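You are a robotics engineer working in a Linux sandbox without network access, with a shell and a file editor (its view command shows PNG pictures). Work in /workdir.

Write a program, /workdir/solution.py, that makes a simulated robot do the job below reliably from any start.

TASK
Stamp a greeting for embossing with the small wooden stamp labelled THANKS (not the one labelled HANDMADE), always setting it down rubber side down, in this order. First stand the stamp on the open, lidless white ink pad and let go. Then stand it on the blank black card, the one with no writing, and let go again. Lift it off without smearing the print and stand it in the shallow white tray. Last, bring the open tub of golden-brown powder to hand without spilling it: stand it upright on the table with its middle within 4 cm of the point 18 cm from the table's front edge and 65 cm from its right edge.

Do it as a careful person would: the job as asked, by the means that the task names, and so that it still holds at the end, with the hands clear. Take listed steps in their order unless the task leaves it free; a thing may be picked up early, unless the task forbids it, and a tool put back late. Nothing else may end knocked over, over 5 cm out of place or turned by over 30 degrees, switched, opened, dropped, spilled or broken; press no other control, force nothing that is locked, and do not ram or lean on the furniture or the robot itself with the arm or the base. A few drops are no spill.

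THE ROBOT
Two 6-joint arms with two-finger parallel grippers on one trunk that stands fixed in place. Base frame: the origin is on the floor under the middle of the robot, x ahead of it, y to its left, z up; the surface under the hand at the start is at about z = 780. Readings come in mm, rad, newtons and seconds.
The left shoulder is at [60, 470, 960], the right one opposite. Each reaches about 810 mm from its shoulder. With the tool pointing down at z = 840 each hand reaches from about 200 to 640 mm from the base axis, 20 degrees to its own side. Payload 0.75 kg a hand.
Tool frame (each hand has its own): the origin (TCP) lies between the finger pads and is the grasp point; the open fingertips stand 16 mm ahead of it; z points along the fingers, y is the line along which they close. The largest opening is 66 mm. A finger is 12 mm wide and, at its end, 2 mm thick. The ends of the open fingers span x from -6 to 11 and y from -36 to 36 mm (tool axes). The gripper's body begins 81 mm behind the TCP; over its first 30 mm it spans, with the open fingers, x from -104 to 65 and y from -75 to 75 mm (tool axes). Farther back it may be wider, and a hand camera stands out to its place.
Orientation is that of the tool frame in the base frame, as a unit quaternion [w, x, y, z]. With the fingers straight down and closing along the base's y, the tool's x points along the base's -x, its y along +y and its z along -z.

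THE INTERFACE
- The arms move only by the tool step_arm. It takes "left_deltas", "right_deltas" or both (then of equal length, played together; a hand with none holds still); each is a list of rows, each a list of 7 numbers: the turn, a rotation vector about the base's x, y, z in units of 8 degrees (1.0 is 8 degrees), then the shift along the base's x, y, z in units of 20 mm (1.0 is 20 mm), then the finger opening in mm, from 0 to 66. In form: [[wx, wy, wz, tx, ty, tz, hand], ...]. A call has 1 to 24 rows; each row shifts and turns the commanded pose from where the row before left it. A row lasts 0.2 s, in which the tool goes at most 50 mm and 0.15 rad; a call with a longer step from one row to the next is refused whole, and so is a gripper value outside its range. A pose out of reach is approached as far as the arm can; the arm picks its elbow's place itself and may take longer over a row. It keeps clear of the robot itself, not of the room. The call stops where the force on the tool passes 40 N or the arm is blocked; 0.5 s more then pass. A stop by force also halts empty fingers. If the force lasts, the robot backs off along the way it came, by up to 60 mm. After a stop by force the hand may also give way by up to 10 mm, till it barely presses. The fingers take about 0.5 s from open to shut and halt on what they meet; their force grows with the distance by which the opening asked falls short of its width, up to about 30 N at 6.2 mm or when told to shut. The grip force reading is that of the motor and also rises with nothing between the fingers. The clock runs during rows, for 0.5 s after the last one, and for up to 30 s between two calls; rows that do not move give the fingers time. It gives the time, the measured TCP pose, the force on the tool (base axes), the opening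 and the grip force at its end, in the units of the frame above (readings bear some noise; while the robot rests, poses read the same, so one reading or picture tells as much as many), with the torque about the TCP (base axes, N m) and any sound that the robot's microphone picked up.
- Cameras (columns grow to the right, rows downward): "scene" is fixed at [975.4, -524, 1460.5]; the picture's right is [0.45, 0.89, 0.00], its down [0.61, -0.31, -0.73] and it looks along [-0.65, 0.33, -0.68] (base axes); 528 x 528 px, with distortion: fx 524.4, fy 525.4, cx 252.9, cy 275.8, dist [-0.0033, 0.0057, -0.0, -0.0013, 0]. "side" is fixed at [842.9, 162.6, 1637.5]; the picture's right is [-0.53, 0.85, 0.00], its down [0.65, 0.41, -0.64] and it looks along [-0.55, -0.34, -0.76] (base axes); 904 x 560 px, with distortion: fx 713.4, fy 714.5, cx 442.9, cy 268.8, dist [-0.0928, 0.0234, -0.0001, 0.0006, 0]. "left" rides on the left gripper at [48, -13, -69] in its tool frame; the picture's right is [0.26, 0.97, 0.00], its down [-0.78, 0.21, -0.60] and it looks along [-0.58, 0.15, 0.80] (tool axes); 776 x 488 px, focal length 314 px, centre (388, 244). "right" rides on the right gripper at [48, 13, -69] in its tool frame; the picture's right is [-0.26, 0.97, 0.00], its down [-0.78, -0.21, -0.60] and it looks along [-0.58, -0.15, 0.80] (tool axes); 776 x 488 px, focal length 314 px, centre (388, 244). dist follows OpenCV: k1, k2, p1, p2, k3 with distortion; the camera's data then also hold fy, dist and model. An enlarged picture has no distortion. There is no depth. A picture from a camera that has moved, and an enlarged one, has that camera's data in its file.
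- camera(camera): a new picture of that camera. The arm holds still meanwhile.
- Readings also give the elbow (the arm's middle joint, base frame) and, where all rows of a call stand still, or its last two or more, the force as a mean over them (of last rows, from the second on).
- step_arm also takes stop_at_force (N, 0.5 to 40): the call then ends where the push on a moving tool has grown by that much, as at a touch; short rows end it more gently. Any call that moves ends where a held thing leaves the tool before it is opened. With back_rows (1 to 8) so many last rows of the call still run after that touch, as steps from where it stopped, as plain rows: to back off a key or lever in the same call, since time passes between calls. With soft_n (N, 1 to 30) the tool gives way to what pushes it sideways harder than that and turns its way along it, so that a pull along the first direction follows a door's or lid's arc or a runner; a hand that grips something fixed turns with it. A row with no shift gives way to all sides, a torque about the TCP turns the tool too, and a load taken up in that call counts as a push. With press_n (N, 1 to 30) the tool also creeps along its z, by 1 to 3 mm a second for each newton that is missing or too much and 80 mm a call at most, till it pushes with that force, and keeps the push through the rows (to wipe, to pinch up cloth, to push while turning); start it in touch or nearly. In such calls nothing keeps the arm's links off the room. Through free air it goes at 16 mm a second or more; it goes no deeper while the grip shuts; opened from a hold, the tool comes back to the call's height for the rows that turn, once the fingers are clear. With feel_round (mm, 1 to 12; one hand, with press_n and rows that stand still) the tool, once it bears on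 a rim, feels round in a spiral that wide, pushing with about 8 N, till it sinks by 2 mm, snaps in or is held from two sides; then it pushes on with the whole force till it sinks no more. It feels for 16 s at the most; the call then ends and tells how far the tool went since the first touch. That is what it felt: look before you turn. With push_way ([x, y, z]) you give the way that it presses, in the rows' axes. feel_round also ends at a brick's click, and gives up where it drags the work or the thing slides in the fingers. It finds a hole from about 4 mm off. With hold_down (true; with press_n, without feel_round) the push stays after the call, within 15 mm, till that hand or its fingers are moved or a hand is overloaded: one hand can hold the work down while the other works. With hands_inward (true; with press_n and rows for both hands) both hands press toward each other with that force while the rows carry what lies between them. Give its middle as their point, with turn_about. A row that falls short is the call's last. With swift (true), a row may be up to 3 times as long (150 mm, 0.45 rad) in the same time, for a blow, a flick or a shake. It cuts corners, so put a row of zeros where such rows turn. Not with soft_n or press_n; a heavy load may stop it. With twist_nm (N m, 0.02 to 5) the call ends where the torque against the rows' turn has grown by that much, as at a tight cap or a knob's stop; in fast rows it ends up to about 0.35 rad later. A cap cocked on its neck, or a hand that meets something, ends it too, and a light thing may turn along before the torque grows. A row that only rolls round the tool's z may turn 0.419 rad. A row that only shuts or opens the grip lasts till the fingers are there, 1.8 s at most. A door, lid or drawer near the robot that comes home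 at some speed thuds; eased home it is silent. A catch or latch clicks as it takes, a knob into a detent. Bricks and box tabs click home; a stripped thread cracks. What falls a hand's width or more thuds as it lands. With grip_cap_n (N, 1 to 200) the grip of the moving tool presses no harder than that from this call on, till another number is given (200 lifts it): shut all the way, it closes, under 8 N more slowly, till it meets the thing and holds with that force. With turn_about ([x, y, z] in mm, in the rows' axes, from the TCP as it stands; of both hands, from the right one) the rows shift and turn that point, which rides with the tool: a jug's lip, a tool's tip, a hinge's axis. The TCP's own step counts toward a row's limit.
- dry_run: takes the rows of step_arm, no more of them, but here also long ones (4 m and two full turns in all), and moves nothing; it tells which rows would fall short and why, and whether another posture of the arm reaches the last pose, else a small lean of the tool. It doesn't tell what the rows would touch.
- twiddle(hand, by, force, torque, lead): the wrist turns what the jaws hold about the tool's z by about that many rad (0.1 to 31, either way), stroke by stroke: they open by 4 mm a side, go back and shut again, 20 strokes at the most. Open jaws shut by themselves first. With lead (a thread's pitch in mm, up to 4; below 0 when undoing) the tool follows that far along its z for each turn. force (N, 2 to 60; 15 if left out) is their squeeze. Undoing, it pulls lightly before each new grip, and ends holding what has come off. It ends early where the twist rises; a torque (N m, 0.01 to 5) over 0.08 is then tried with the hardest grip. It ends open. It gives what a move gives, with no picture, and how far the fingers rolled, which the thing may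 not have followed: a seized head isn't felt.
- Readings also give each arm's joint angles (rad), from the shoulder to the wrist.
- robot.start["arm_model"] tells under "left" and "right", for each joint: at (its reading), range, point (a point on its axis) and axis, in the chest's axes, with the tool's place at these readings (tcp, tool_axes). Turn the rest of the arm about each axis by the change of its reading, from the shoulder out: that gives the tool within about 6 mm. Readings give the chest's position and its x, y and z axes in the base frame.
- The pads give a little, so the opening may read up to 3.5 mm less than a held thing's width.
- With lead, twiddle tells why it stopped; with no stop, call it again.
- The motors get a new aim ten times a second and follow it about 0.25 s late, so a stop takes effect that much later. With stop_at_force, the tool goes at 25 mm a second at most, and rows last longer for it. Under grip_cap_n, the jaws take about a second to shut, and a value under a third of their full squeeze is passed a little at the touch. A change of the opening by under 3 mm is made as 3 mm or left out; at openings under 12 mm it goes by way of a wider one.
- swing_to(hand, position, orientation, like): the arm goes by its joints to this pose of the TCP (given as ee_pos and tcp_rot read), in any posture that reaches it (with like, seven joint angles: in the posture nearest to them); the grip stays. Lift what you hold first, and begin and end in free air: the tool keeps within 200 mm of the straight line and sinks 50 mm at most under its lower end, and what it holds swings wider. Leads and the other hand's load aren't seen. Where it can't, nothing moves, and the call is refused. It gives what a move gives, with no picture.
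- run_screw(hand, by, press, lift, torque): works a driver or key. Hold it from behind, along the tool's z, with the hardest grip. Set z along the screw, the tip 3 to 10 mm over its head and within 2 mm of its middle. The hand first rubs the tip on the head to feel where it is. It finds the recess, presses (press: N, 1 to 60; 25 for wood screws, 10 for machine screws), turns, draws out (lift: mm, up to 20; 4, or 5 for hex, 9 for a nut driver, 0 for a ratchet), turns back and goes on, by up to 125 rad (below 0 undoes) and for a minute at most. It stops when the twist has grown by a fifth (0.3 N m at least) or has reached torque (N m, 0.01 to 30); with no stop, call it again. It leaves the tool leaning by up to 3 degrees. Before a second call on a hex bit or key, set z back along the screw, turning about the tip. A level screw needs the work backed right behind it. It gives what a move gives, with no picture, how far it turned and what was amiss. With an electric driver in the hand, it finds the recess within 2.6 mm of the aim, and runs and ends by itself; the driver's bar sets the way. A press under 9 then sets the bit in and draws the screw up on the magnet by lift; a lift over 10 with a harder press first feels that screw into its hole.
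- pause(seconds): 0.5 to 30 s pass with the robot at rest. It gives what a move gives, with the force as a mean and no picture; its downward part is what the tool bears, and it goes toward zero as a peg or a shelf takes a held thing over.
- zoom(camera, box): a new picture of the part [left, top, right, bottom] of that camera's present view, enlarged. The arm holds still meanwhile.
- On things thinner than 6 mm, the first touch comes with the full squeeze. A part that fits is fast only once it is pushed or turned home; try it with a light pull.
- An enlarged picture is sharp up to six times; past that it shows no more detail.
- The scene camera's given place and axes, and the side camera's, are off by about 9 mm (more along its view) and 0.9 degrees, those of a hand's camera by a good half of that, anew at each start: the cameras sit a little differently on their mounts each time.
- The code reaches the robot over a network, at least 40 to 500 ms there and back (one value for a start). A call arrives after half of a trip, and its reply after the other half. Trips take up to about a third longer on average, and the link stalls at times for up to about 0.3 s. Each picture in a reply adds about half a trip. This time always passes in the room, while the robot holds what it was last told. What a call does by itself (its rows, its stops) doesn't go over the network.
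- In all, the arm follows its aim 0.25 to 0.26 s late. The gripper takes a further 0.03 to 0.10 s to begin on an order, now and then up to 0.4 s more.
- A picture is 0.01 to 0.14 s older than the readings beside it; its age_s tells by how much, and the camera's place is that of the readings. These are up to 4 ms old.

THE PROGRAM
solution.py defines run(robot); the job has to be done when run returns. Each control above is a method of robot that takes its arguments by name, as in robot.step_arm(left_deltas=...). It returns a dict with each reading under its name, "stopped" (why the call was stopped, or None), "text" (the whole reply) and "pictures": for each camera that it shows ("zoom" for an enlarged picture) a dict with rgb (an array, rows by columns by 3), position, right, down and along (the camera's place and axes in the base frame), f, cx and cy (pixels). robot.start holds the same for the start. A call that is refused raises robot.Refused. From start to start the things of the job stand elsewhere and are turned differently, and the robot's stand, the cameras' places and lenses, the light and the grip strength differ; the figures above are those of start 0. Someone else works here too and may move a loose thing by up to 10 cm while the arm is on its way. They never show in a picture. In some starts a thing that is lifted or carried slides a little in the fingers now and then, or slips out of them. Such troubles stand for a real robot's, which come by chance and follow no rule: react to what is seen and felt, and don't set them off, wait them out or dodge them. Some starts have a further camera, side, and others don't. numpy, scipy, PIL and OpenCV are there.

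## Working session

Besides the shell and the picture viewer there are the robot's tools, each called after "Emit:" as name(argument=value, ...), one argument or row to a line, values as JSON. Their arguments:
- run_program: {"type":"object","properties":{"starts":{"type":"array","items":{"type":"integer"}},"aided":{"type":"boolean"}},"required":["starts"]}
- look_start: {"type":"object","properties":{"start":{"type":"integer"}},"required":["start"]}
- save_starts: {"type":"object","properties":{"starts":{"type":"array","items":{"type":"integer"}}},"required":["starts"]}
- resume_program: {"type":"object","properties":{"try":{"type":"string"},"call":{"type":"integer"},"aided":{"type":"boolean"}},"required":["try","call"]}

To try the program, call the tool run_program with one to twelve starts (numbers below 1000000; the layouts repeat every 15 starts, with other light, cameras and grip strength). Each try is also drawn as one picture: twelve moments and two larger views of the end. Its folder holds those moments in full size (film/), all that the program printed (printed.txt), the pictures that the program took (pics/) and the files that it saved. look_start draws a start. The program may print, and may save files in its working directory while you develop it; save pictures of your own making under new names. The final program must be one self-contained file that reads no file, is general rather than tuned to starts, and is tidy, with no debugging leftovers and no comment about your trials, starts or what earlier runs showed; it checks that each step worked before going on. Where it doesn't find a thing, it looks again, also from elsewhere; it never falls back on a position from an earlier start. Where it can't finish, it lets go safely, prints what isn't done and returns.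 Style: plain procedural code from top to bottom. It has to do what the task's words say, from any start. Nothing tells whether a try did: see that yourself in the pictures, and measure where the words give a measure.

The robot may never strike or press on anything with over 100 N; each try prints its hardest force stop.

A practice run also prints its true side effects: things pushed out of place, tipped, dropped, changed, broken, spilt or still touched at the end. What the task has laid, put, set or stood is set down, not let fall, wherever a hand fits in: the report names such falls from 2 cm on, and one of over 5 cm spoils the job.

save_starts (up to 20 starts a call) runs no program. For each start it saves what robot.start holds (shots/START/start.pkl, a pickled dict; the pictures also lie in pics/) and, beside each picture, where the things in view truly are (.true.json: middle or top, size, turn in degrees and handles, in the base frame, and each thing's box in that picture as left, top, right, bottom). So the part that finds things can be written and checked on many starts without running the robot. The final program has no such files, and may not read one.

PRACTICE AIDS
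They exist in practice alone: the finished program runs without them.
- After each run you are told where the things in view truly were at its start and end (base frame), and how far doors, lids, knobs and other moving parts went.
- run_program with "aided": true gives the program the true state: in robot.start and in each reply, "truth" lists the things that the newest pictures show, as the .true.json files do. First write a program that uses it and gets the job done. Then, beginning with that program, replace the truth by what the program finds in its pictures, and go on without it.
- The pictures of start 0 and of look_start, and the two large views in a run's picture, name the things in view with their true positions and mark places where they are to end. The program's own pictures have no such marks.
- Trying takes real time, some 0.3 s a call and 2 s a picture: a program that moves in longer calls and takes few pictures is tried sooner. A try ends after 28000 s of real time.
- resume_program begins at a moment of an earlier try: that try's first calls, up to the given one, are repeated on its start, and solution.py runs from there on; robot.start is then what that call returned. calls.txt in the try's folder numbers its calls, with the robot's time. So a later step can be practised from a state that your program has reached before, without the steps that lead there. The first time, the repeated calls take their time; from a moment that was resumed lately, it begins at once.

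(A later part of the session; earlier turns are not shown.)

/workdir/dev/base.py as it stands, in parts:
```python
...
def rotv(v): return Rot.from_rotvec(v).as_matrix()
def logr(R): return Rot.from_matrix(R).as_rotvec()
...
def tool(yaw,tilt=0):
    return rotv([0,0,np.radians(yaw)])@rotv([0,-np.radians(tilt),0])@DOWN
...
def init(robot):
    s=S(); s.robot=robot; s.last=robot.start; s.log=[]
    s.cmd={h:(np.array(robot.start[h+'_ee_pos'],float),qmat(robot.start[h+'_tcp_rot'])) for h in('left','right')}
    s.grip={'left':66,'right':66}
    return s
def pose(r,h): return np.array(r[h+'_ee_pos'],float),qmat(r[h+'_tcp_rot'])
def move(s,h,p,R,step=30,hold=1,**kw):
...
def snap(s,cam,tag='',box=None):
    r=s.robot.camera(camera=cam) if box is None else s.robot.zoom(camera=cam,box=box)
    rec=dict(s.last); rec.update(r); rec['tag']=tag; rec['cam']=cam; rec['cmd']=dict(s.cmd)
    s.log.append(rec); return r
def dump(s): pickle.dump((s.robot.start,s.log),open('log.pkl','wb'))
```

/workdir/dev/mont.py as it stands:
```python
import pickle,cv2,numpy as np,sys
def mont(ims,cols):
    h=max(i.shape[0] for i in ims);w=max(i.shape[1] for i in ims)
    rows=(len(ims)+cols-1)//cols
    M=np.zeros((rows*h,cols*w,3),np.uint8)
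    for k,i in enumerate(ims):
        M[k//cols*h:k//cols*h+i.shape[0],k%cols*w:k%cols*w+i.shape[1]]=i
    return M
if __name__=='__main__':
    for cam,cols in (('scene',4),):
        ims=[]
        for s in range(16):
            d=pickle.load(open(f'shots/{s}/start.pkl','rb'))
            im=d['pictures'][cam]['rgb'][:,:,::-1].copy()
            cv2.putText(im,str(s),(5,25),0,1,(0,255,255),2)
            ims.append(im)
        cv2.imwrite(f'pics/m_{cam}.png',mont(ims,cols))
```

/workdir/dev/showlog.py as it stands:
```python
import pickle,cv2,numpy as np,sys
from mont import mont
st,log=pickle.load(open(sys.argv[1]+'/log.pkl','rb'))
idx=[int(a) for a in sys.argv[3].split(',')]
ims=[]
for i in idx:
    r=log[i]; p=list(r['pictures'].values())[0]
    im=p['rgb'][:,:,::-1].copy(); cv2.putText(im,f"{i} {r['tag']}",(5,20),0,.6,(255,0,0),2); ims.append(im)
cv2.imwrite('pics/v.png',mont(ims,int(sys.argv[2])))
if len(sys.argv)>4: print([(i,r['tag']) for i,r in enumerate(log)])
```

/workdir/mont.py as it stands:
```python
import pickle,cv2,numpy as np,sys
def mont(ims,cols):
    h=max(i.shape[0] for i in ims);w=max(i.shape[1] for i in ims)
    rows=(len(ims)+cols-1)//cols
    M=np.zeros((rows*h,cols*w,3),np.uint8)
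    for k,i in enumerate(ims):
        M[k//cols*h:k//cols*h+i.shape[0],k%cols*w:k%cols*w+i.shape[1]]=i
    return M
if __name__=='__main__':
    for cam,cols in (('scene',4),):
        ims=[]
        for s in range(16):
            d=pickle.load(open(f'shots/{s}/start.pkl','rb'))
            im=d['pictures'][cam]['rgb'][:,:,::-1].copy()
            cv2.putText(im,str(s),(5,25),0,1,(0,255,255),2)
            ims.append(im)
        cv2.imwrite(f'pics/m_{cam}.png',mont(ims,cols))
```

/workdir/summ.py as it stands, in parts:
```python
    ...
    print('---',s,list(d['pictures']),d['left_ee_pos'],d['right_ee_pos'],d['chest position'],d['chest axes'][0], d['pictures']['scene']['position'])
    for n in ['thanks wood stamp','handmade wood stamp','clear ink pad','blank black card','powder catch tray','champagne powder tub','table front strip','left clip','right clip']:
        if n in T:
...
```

View /workdir/pics/v.png

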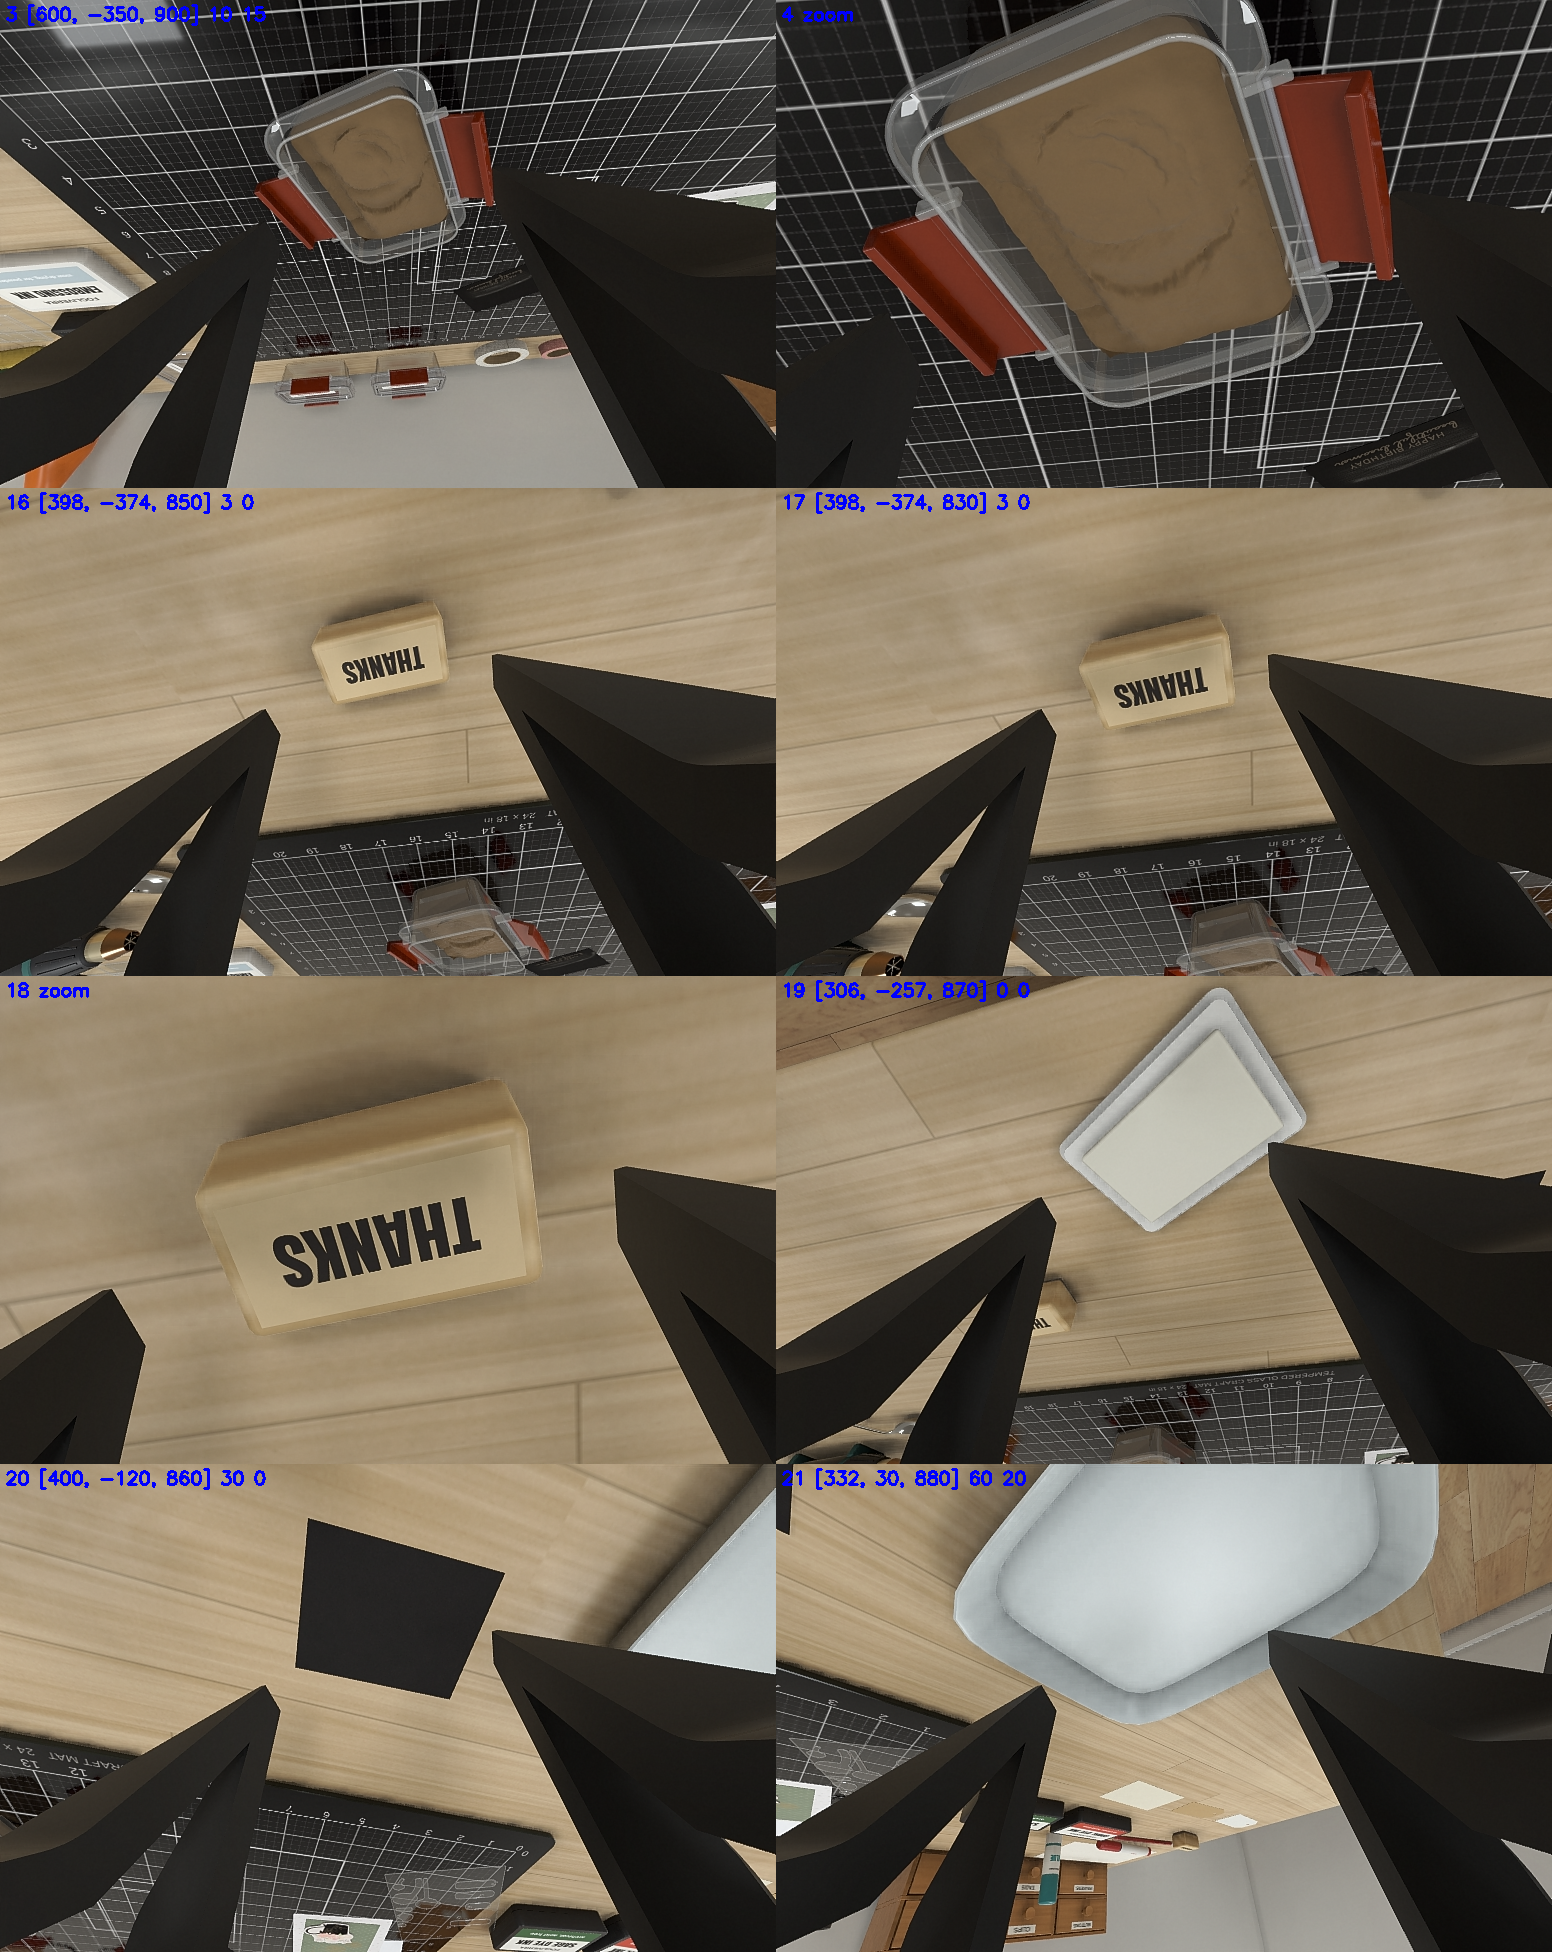

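```bash
cd /workdir; python3 dev/showlog.py runs/002_start0 2 22,23,24,26,28,29; cat runs/002_start0/pics/*right.json | head -c 600; ls runs/002_start0/pics | tail -4; head -12 runs/002_start0/calls.txt | cut -c1-200
```

```text
{"position": [316.1, -401.2, 1124.9], "right": [0.2559, 0.9667, -0.0046], "down": [0.7811, -0.2039, 0.5901], "along": [0.5695, -0.1546, -0.8074], "f": 313.6, "cx": 388.0, "cy": 244.0, "age_s": 0.042}{"position": [316.2, -401.2, 1125.1], "right": [0.256, 0.9667, -0.0048], "down": [0.7817, -0.2041, 0.5893], "along": [0.5687, -0.1546, -0.8079], "f": 313.6, "cx": 388.0, "cy": 244.0, "age_s": 0.04}{"position": [398.8, -387.6, 1070.6], "right": [0.2562, 0.9667, -0.001], "down": [0.7797, -0.2059, 0.5914], "along": [0.5714, -0.1524, -0.8064], "f": 313.6, "cx": 388.0, "cy": 244.0, "age_s": 0.038}{"posi110_right.json
110_right.png
112_right.json
112_right.png
1 3.9 s step_arm
2 4.0 s camera
3 5.6 s step_arm
4 5.7 s camera
5 7.5 s step_arm
6 7.6 s camera
7 9.1 s step_arm
8 9.2 s camera
9 9.3 s zoom
10 11.0 s step_arm
11 11.1 s camera
12 12.8 s step_arm
```

View /workdir/pics/v.png

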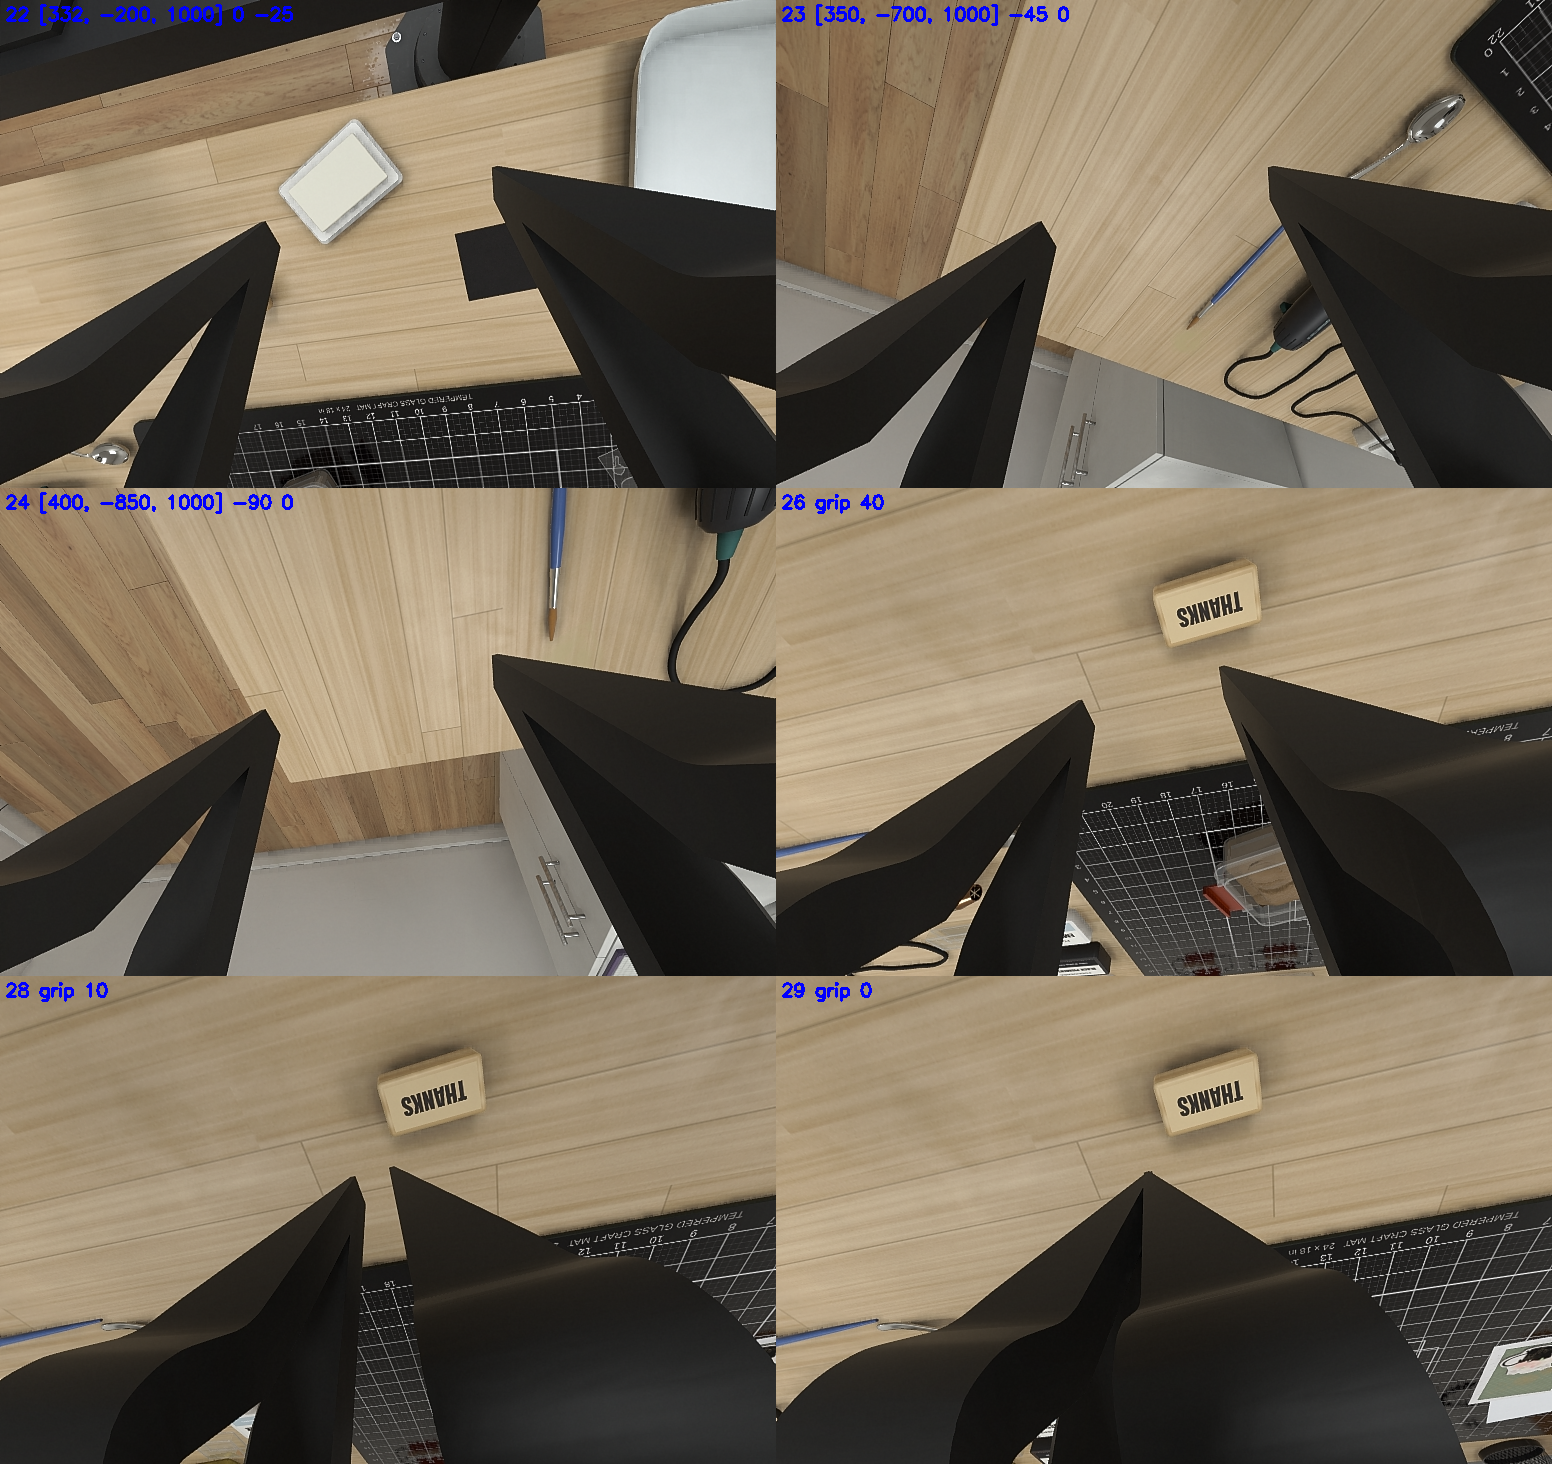

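```bash
cd /workdir; cat > dev/ba0.py <<'E'
import pickle,cv2,numpy as np,sys
from base import *
from scipy.optimize import least_squares
from scipy.sparse import lil_matrix
def campose(p): 
    R=np.array([p['right'],p['down'],p['along']]).T
    u,_,v=np.linalg.svd(R); return np.array(p['position'],float),u@v
def Kof(p): return np.array([[p['f'],0,p['cx']],[0,p.get('fy',p['f']),p['cy']],[0,0,1.]])
def fingermask(cam):
    m=np.full((488,776),255,np.uint8)
    a=np.array([[0,340],[265,195],[310,240],[250,488],[0,488]]);b=np.array([[450,140],[776,170],[776,488],[610,488],[450,200]])
    for q in(a,b):
        if cam=='left': q=np.c_[776-q[:,0],q[:,1]]
        cv2.fillPoly(m,[q],0)
    return m
def ortho(p,c,R,z=780,res=1.0,rad=420,mask=None):
    o=np.array([c[0]-rad,c[1]-rad]); n=int(2*rad/res)
    M=np.array([[res,0,o[0]-c[0]],[0,res,o[1]-c[1]],[0,0,z-c[2]]])
    H=Kof(p)@R.T@M
    im=cv2.warpPerspective(p['rgb'],H,(n,n),flags=cv2.INTER_LINEAR|cv2.WARP_INVERSE_MAP)
    mk=cv2.warpPerspective(mask,H,(n,n),flags=cv2.INTER_NEAREST|cv2.WARP_INVERSE_MAP)
    yy,xx=np.mgrid[:n,:n]; d=H[2,0]*xx+H[2,1]*yy+H[2,2]
    mk[(d<=0)|(d>2.6*(c[2]-z))]=0
    return im,mk,H,o
sift=cv2.SIFT_create(contrastThreshold=0.01,edgeThreshold=20)
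def feats(p,cam):
    c,R=campose(p); im,mk,H,o=ortho(p,c,R,res=0.8,mask=fingermask(cam))
    g=np.log(cv2.cvtColor(im,cv2.COLOR_RGB2GRAY).astype(np.float32)+30)
    w=(mk>0).astype(np.float32)
    hp=(g-cv2.GaussianBlur(g*w,(0,0),8)/(cv2.GaussianBlur(w,(0,0),8)+1e-6))*w
    sd=np.sqrt(cv2.GaussianBlur(hp*hp,(0,0),12)+0.01**2)
    g8=np.clip(128+45*hp/sd,0,255).astype(np.uint8)
    k=sift.detect(g8,cv2.erode(mk,np.ones((11,11))))
    seen=set();k2=[]
    for q in k:
        if q.pt in seen: continue
        seen.add(q.pt); q.angle=0; k2.append(q)
    k,d=sift.compute(g8,k2)
    P=np.array([q.pt for q in k]); px=cv2.perspectiveTransform(P[None],H)[0]
    dark=cv2.GaussianBlur(im[:,:,0].astype(np.float32)-im[:,:,2],(0,0),3)[P[:,1].astype(int),P[:,0].astype(int)]<12
    return dict(px=px,xy=P*0.8+o,d=d,dark=dark,g8=g8)
def match(a,b):
    D=np.linalg.norm(a['xy'][:,None]-b['xy'][None],axis=2)<45
    if D.sum()<50: return None
    m=cv2.BFMatcher().knnMatch(a['d'],b['d'],2,mask=D.astype(np.uint8))
    ij=np.array([(q[0].queryIdx,q[0].trainIdx) for q in m if len(q)==2 and q[0].distance<0.75*q[1].distance])
    if len(ij)<15: return None
    H,inl=cv2.findHomography(a['xy'][ij[:,0]],b['xy'][ij[:,1]],cv2.RANSAC,2.0)
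    if H is None or inl.sum()<15: return None
    return ij[inl.ravel()>0]
if __name__=='__main__':
    st,log=pickle.load(open(sys.argv[1]+'/log.pkl','rb'))
    L=[r for r in log if 'right' in r['pictures'] and r['right_gripper_width']>60]
    F=[feats(r['pictures']['right'],'right') for r in L]
    print([len(f['px']) for f in F])
    for i in range(len(L)):
        row=[]
        for j in range(len(L)):
            m=match(F[i],F[j]) if j>i else None
            row.append(0 if m is None else len(m))
        print(' '.join('%3d'%v for v in row))
    cv2.imwrite('pics/v.png',np.hstack([F[0]['g8'],F[11]['g8']]))
E
time python3 dev/ba0.py runs/002_start0
```

```text
[6844, 5845, 3963, 2631, 3891, 3603, 3603, 5065, 3819, 4999, 4088, 4322, 4876, 3596, 3943, 3085, 2386, 3371, 3052, 2294, 5638, 6569, 5840]
  0 388  25  28   0   0   0  79 114 157 181  81 253  31 234 145  92  89  70   0 150 102   0
  0   0  55  43  35   0   0  95 147 146 204 280 311  73 205  74  57  47  34   0  81  81   0
  0   0   0 111  46  46  15  87  60  86  91 232 165 135  21  17  17  39   0   0  41  17   0
  0   0   0   0  38  37  22  16  41  36  16  56  46  30  15   0   0   0   0   0   0   0   0
  0   0   0   0   0 145 112  68 107  29  31 101  66  35  19  53  33   0  18   0  15   0   0
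  0   0   0   0   0   0 342 191  77  18   0  65  47  48  18  19   0   0  35   0  31   0   0
  0   0   0   0   0   0   0 192  86   0   0  53  63  27   0   0   0   0  52  59  26   0   0
  0   0   0   0   0   0   0   0 267 118  94 193 284 180  34  39  33  55 116   0 177   0   0
  0   0   0   0   0   0   0   0   0  96  94 188 202 108  37  24  24  51  63  17  97   0   0
  0   0   0   0   0   0   0   0   0   0 251 203 251 152  77  49  32  61  18   0 103  17   0
  0   0   0   0   0   0   0   0   0   0   0 198 293  81 155 121  94  64  25   0 133  30   0
  0   0   0   0   0   0   0   0   0   0   0   0 389 286  52  33  30  41  29   0 115   0   0
  0   0   0   0   0   0   0   0   0   0   0   0   0 141 118  61  72  73  36   0 125  49   0
  0   0   0   0   0   0   0   0   0   0   0   0   0   0  23  59  44  57  42   0  95  18   0
  0   0   0   0   0   0   0   0   0   0   0   0   0   0   0 385 260  54  27   0  70  16   0
  0   0   0   0   0   0   0   0   0   0   0   0   0   0   0   0 392  29  24   0  34  16   0
  0   0   0   0   0   0   0   0   0   0   0   0   0   0   0   0   0  36  19   0  34  15   0
  0   0   0   0   0   0   0   0   0   0   0   0   0   0   0   0   0   0  17   0 149   0   0
  0   0   0   0   0   0   0   0   0   0   0   0   0   0   0   0   0   0   0  46  80   0   0
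  0   0   0   0   0   0   0   0   0   0   0   0   0   0   0   0   0   0   0   0   0   0   0
  0   0   0   0   0   0   0   0   0   0   0   0   0   0   0   0   0   0   0   0   0   0   0
  0   0   0   0   0   0   0   0   0   0   0   0   0   0   0   0   0   0   0   0   0   0 203
  0   0   0   0   0   0   0   0   0   0   0   0   0   0   0   0   0   0   0   0   0   0   0
real	3m19.078s
user	2m34.137s
sys	0m52.455s
```

View /workdir/pics/v.png

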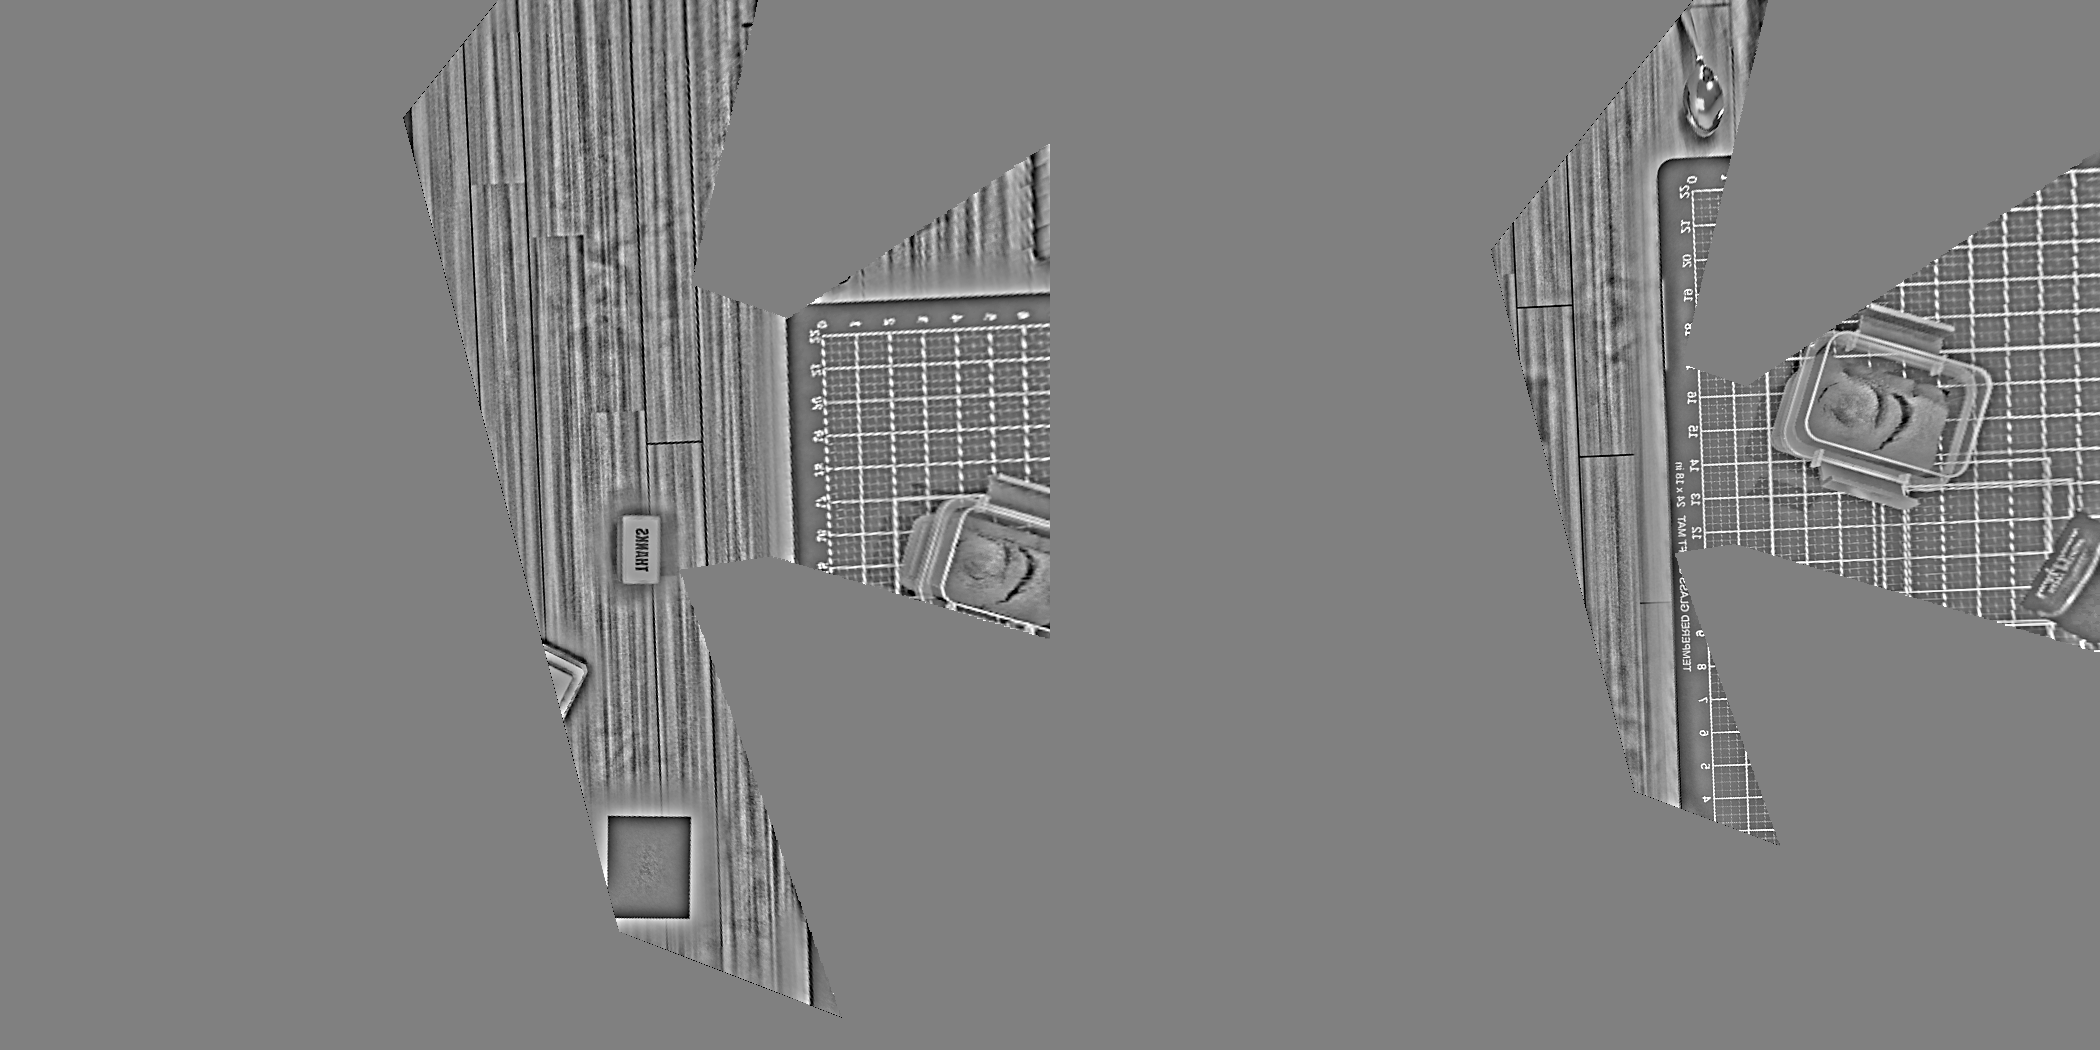

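```bash
cd /workdir; cat > dev/ba1.py <<'E'
from ba0 import *
import os
from scipy.spatial import cKDTree
def match(a,b,rad=45):
    ta=cKDTree(b['xy']); ia=np.where(ta.query(a['xy'])[0]<20)[0]
    if len(ia)<50: return None
    ib=np.where(cKDTree(a['xy']).query(b['xy'])[0]<20)[0]
    A=a['d'][ia];B=b['d'][ib]
    D=(A*A).sum(1)[:,None]+(B*B).sum(1)[None]-2*A@B.T
    xa=a['xy'][ia].astype(np.float32);xb=b['xy'][ib].astype(np.float32)
    D[(np.abs(xa[:,0,None]-xb[None,:,0])>rad)|(np.abs(xa[:,1,None]-xb[None,:,1])>rad)]=1e9
    j=D.argmin(1); r=np.arange(len(j)); d1=D[r,j].copy(); D[r,j]=1e9; d2=D.min(1)
    ok=(d1<0.56*d2)&(d2<1e9)
    ij=np.c_[ia[ok],ib[j[ok]]]
    if len(ij)<20: return None
    H,inl=cv2.findHomography(a['xy'][ij[:,0]],b['xy'][ij[:,1]],cv2.RANSAC,2.0)
    if H is None or inl.sum()<20: return None
    return ij[inl.ravel()>0]
def hit(K,c,R,px,z):
    d=np.c_[(px-K[:2,2])/[K[0,0],K[1,1]],np.ones(len(px))]@R.T
    t=(z-c[2])/d[:,2]; return c+d*t[:,None],t
def proj(K,c,R,P):
    q=(P-c)@R; return q[:,:2]/q[:,2:]*[K[0,0],K[1,1]]+K[:2,2]
def cardcorners(p,cam,true):
    c,R=campose(p);K=Kof(p)
    if ((true-c)@R)[:,2].min()<20: return None
    q=proj(K,c,R,true); g=cv2.cvtColor(p['rgb'],cv2.COLOR_RGB2GRAY); m=q.mean(0).astype(int)
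    if not(0<m[0]<776 and 0<m[1]<488): return None
    thr=85
    n,lab,stt,cen=cv2.connectedComponentsWithStats((g<thr).astype(np.uint8)); l=lab[m[1],m[0]]
    if l==0: return None
    x,y,w,h,a=stt[l]
    if x<2 or y<2 or x+w>774 or y+h>486 or not .7<a/cv2.contourArea(q.astype(np.float32))<1.4: return None
    cn=max(cv2.findContours((lab==l).astype(np.uint8),0,1)[0],key=len); ap=cv2.approxPolyDP(cn,4,True)[:,0].astype(float)
    if len(ap)!=4: return None
    ap=ap[[np.argmin(np.linalg.norm(ap-ap.mean(0)-(t-q.mean(0)),axis=1)) for t in q]]
    from scipy.ndimage import map_coordinates
    lines=[]
    for i in range(4):
        a,b=ap[i],ap[(i+1)%4]; t=np.linspace(.15,.85,30)[:,None]; P=a+t*(b-a); nn=np.array([b[1]-a[1],a[0]-b[0]]);nn/=np.linalg.norm(nn)
        s=np.linspace(-4,4,33); V=map_coordinates(g.astype(float),[P[:,1,None]+s*nn[1],P[:,0,None]+s*nn[0]],order=1)
        w=np.abs(np.diff(V,axis=1))**2; o=(w*(s[1:]+s[:-1])/2).sum(1)/w.sum(1); P=P+o[:,None]*nn
        vx,vy,x0,y0=cv2.fitLine(P.astype(np.float32),cv2.DIST_L2,0,.01,.01).ravel(); lines.append(np.cross([x0,y0,1],[x0+vx*100,y0+vy*100,1]))
    C=np.array([np.cross(lines[i-1],lines[i]) for i in range(4)]); return C[:,:2]/C[:,2:]
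def solve(run,cam='right'):
    st,log=pickle.load(open(run+'/log.pkl','rb'))
    L=[r for r in log if cam in r['pictures'] and r[cam+'_gripper_width']>60]
    cf=run+f'/match_{cam}.pkl'
    if os.path.exists(cf): F,M=pickle.load(open(cf,'rb'))
    else:
        F=[feats(r['pictures'][cam],cam) for r in L]; M={}
        for i in range(len(L)):
            for j in range(i+1,len(L)):
                m=match(F[i],F[j])
                if m is not None: M[i,j]=m[np.random.permutation(len(m))[:60]]
        for f in F: f.pop('g8');f.pop('d')
        pickle.dump((F,M),open(cf,'wb'))
    T={t['name']:t for r in [st]+log for t in r.get('truth',[])}
    cc=np.array(T['blank black card']['centre']); cc[2]=780.3
    true=cc+np.array([[33,-41,0],[33,41,0],[-33,41,0],[-33,-41,0]])@rotv([0,0,np.radians(3)]).T
    P=[r['pictures'][cam] for r in L]; K=Kof(P[0]); K[:2,2]-=.5; C0=[campose(p) for p in P]
    CC={i:cardcorners(p,cam,true) for i,p in enumerate(P)}; CC={i:c for i,c in CC.items() if c is not None}
    matx=cc[0]+115
    def cams(x): return [(c+x[6*i:6*i+3],rotv(x[6*i+3:6*i+6]/200)@R) for i,(c,R) in enumerate(C0)]
    n=len(L)
    def res(x):
        C=cams(x); out=[x*0.01]
        for (i,j),m in M.items():
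            z=np.where(F[i]['dark'][m[:,0]]&(F[i]['xy'][m[:,0],0]>matx),786,780)
            a,ta=hit(K,*C[i],F[i]['px'][m[:,0]],z); b,tb=hit(K,*C[j],F[j]['px'][m[:,1]],z)
            out.append(((a-b)[:,:2]*314/np.hypot(ta,tb)[:,None]).ravel())
        for i,c in CC.items(): out.append(((proj(K,*C[i],true)-c)*4).ravel())
        return np.concatenate(out)
    sp=[np.eye(n,dtype=bool).repeat(6,0)]
    for (i,j),m in M.items(): b=np.zeros((2*len(m),n),bool); b[:,[i,j]]=1; sp.append(b)
    for i in CC: b=np.zeros((8,n),bool); b[:,i]=1; sp.append(b)
    from scipy.optimize._numdiff import approx_derivative
    from scipy.sparse import csr_matrix
    sp=csr_matrix(np.vstack(sp).repeat(6,1)); x=np.zeros(6*n)
    for it,sc in enumerate([10,5,3,2,1,1,.7,.5,.5,.5,.5,.5]):
        r=res(x); J=approx_derivative(res,x,method='2-point',abs_step=1e-4,sparsity=sp); w=1/(1+(r/sc)**2); w[:6*n]=1
        if CC: w[-8*len(CC):]=1/(1+(r[-8*len(CC):]/(4*sc))**2)
        JW=J.T.multiply(w).tocsr(); x-=np.linalg.solve((JW@J).toarray(),JW@r)
    r=res(x); print('cards',list(CC),'med res',np.median(np.abs(r)),'card res',np.abs(r[-8*len(CC):]).mean()/4)
    pickle.dump((st,[{k:v for k,v in l.items() if k!='pictures'} for l in L],C0,cams(x)),open(run+f'/true_{cam}.pkl','wb'))
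    return L,C0,cams(x)
if __name__=='__main__':
    cam=sys.argv[2] if len(sys.argv)>2 else 'right'
    L,C0,C=solve(sys.argv[1],cam)
    for r,(c0,R0),(c,R) in zip(L,C0,C):
        p,Rt=pose(r,cam); dR=R@R0.T; tcp=c+dR@(p-c0)
        print('%-26s'%r['tag'],'dcam',np.round(c-c0,1),'dtcp',np.round(tcp-p,1),'rot',np.round(np.degrees(logr(dR)),2),'tool',np.round(np.degrees(Rt.T@logr(dR)),2))
E
time python3 dev/ba1.py runs/002_start0
```

```text
cards [18] med res 0.16359145299494188 card res 0.05560711161237464
first                      dcam [ 0.3  0.9 -7.4] dtcp [ 0.3  4.1 -7.9] rot [0.89 0.37 2.57] tool [-0.87  0.36 -2.58]
[450, -400, 1000] 0 0      dcam [-0.1  0.7 -7.1] dtcp [-0.   3.8 -7.5] rot [0.86 0.31 2.41] tool [-0.84  0.31 -2.42]
[550, -350, 950] 0 0       dcam [ 0.1 -0.5 -7. ] dtcp [ 0.1  2.6 -7.4] rot [0.8  0.37 2.46] tool [-0.79  0.37 -2.46]
[600, -350, 900] 10 15     dcam [ 2.  -0.6 -7.5] dtcp [ 1.7  1.9 -7.8] rot [0.12 0.21 2.1 ] tool [-0.7   0.2  -1.99]
[600, -250, 950] 20 15     dcam [ 2.2 -0.5 -7.4] dtcp [ 1.5  2.3 -7.6] rot [0.11 0.25 2.38] tool [-0.79  0.21 -2.25]
[600, -150, 950] 35 25     dcam [ 2.9 -0.3 -7.2] dtcp [ 1.7  2.1 -7.3] rot [-0.2  -0.05  2.19] tool [-0.72  0.09 -2.08]
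[550, -50, 950] 40 25      dcam [ 3.2 -0.5 -7.2] dtcp [ 1.7  1.8 -7.4] rot [-0.32 -0.02  2.31] tool [-0.72  0.2  -2.21]
[500, -300, 950] 45 0      dcam [-0.6 -1.3 -7.7] dtcp [-2.2  1.6 -7.5] rot [1.05 0.48 2.33] tool [-1.04 -0.37 -2.35]
[500, -300, 950] 90 0      dcam [-0.2 -1.9 -8.6] dtcp [-2.9  0.1 -7.5] rot [1.36 0.65 2.3 ] tool [-0.65 -1.26 -2.35]
[500, -300, 950] -45 0     dcam [ 0.9 -0.3 -6.8] dtcp [ 1.6  1.4 -7.5] rot [0.54 0.83 2.36] tool [ 0.2   0.89 -2.39]
[500, -300, 950] -90 0     dcam [ 1.7 -0.4 -8. ] dtcp [ 2.2 -0.3 -8.2] rot [0.57 1.25 2.35] tool [ 1.19  0.52 -2.39]
[500, -300, 950] 0 0       dcam [ 0.1 -0.4 -6.9] dtcp [-0.1  2.4 -7.5] rot [0.69 0.53 2.35] tool [-0.65  0.51 -2.37]
[500, -300, 950] 0 -20     dcam [-1.7 -1.1 -5.6] dtcp [-1.9  2.3 -6.2] rot [1.73 0.48 2.46] tool [-0.79  0.45 -2.9 ]
[500, -300, 950] 0 20      dcam [ 2.2 -0.8 -7.7] dtcp [ 2.1  1.1 -8.3] rot [-0.39  0.55  1.92] tool [-0.25  0.53 -1.95]
[398, -374, 900] 3 0       dcam [-0.1  0.4 -7.2] dtcp [-0.2  2.9 -7.6] rot [0.65 0.37 1.97] tool [-0.65  0.33 -1.98]
[398, -374, 850] 3 0       dcam [-0.1  0.2 -6.8] dtcp [-0.3  2.4 -7.2] rot [0.53 0.36 1.88] tool [-0.57  0.34 -1.87]
[398, -374, 830] 3 0       dcam [ 0.2  0.1 -7. ] dtcp [ 0.1  2.2 -7.4] rot [0.43 0.33 1.78] tool [-0.47  0.31 -1.77]
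[306, -257, 870] 0 0       dcam [ 0.3 -0.5 -6.8] dtcp [-0.1  1.1 -7.4] rot [0.12 0.67 1.85] tool [-0.1   0.64 -1.86]
[400, -120, 860] 30 0      dcam [ 0.5 -1.8 -7.2] dtcp [-0.8  0.4 -7.7] rot [0.33 0.67 2.14] tool [-0.61  0.42 -2.15]
[332, 30, 880] 60 20       dcam [ 2.4 -1.9 -7.9] dtcp [ 0.4 -0.4 -8. ] rot [-0.17 -0.04  2.14] tool [-0.58  0.14 -2.06]
[332, -200, 1000] 0 -25    dcam [-1.9 -0.9 -4.8] dtcp [-2.5  2.1 -5.3] rot [1.7  0.73 2.3 ] tool [-0.53  0.67 -2.82]
[350, -700, 1000] -45 0    dcam [ 1.4  2.5 -7.8] dtcp [ 3.8  4.7 -8.2] rot [ 0.9  -0.54  2.38] tool [-1.    0.24 -2.39]
[400, -850, 1000] -90 0    dcam [ 1.6  2.  -7.3] dtcp [ 4.3  2.5 -8.1] rot [ 0.82 -0.43  2.66] tool [-0.44  0.8  -2.66]
real	0m42.133s
user	0m55.454s
sys	0m2.827s
```

```bash
cd /workdir; cat > dev/e2.py <<'E'
def run(robot):
    s=init(robot)
    T={t['name']:t for t in robot.start['truth']}
    cx,cy,_=T['blank black card']['centre']
    def rad(h,p): return np.degrees(np.arctan2(p[1]-(470 if h=='left' else -470),p[0]-60))
    move(s,'left',[330,400,1040],tool(0))
    for p,y,t in [([400,-400,1020],0,0),([400,-400,1020],-20,-20),([380,-250,1000],0,-15),([cx-20,cy-30,960],0,5),([cx-20,cy-30,900],0,0),([cx,cy,850],0,0),([cx,cy,870],0,0),([cx,cy,850],-60,0),([cx,cy,850],50,0),([cx,cy,850],0,25),
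                  ([cx,cy+120,900],0,25),([600,-250,950],0,20),([640,-300,900],0,25),([520,-330,880],0,25),([450,-300,880],60,0),([450,-300,880],-60,0),([300,-220,860],0,0),([300,-220,880],-70,0),([380,-550,1000],0,-10),([350,-720,1000],0,0),([350,-850,1000],-30,0)]:
        move(s,'right',p,tool(rad('right',p)+y,t)); snap(s,'right',f'{p} {y} {t}')
    move(s,'right',[330,-450,1040],tool(0))
    for p,y,t in [([400,400,1020],0,0),([400,250,1000],0,-15),([400,150,1000],30,-10),([cx,cy+120,980],0,10),([cx-20,cy+40,920],0,25),([cx,cy,860],0,28),([cx,cy,880],0,28),([cx,cy,860],20,32),([cx,cy+120,900],0,15),([cx+50,cy+120,900],-50,5),([400,150,900],0,25),([400,150,900],60,0),([500,150,900],0,25)]:
        move(s,'left',p,tool(rad('left',p)+y,t)); snap(s,'left',f'{p} {y} {t}')
    dump(s)
E
cat dev/base.py dev/e2.py > solution.py
```

```text
(no output)
```

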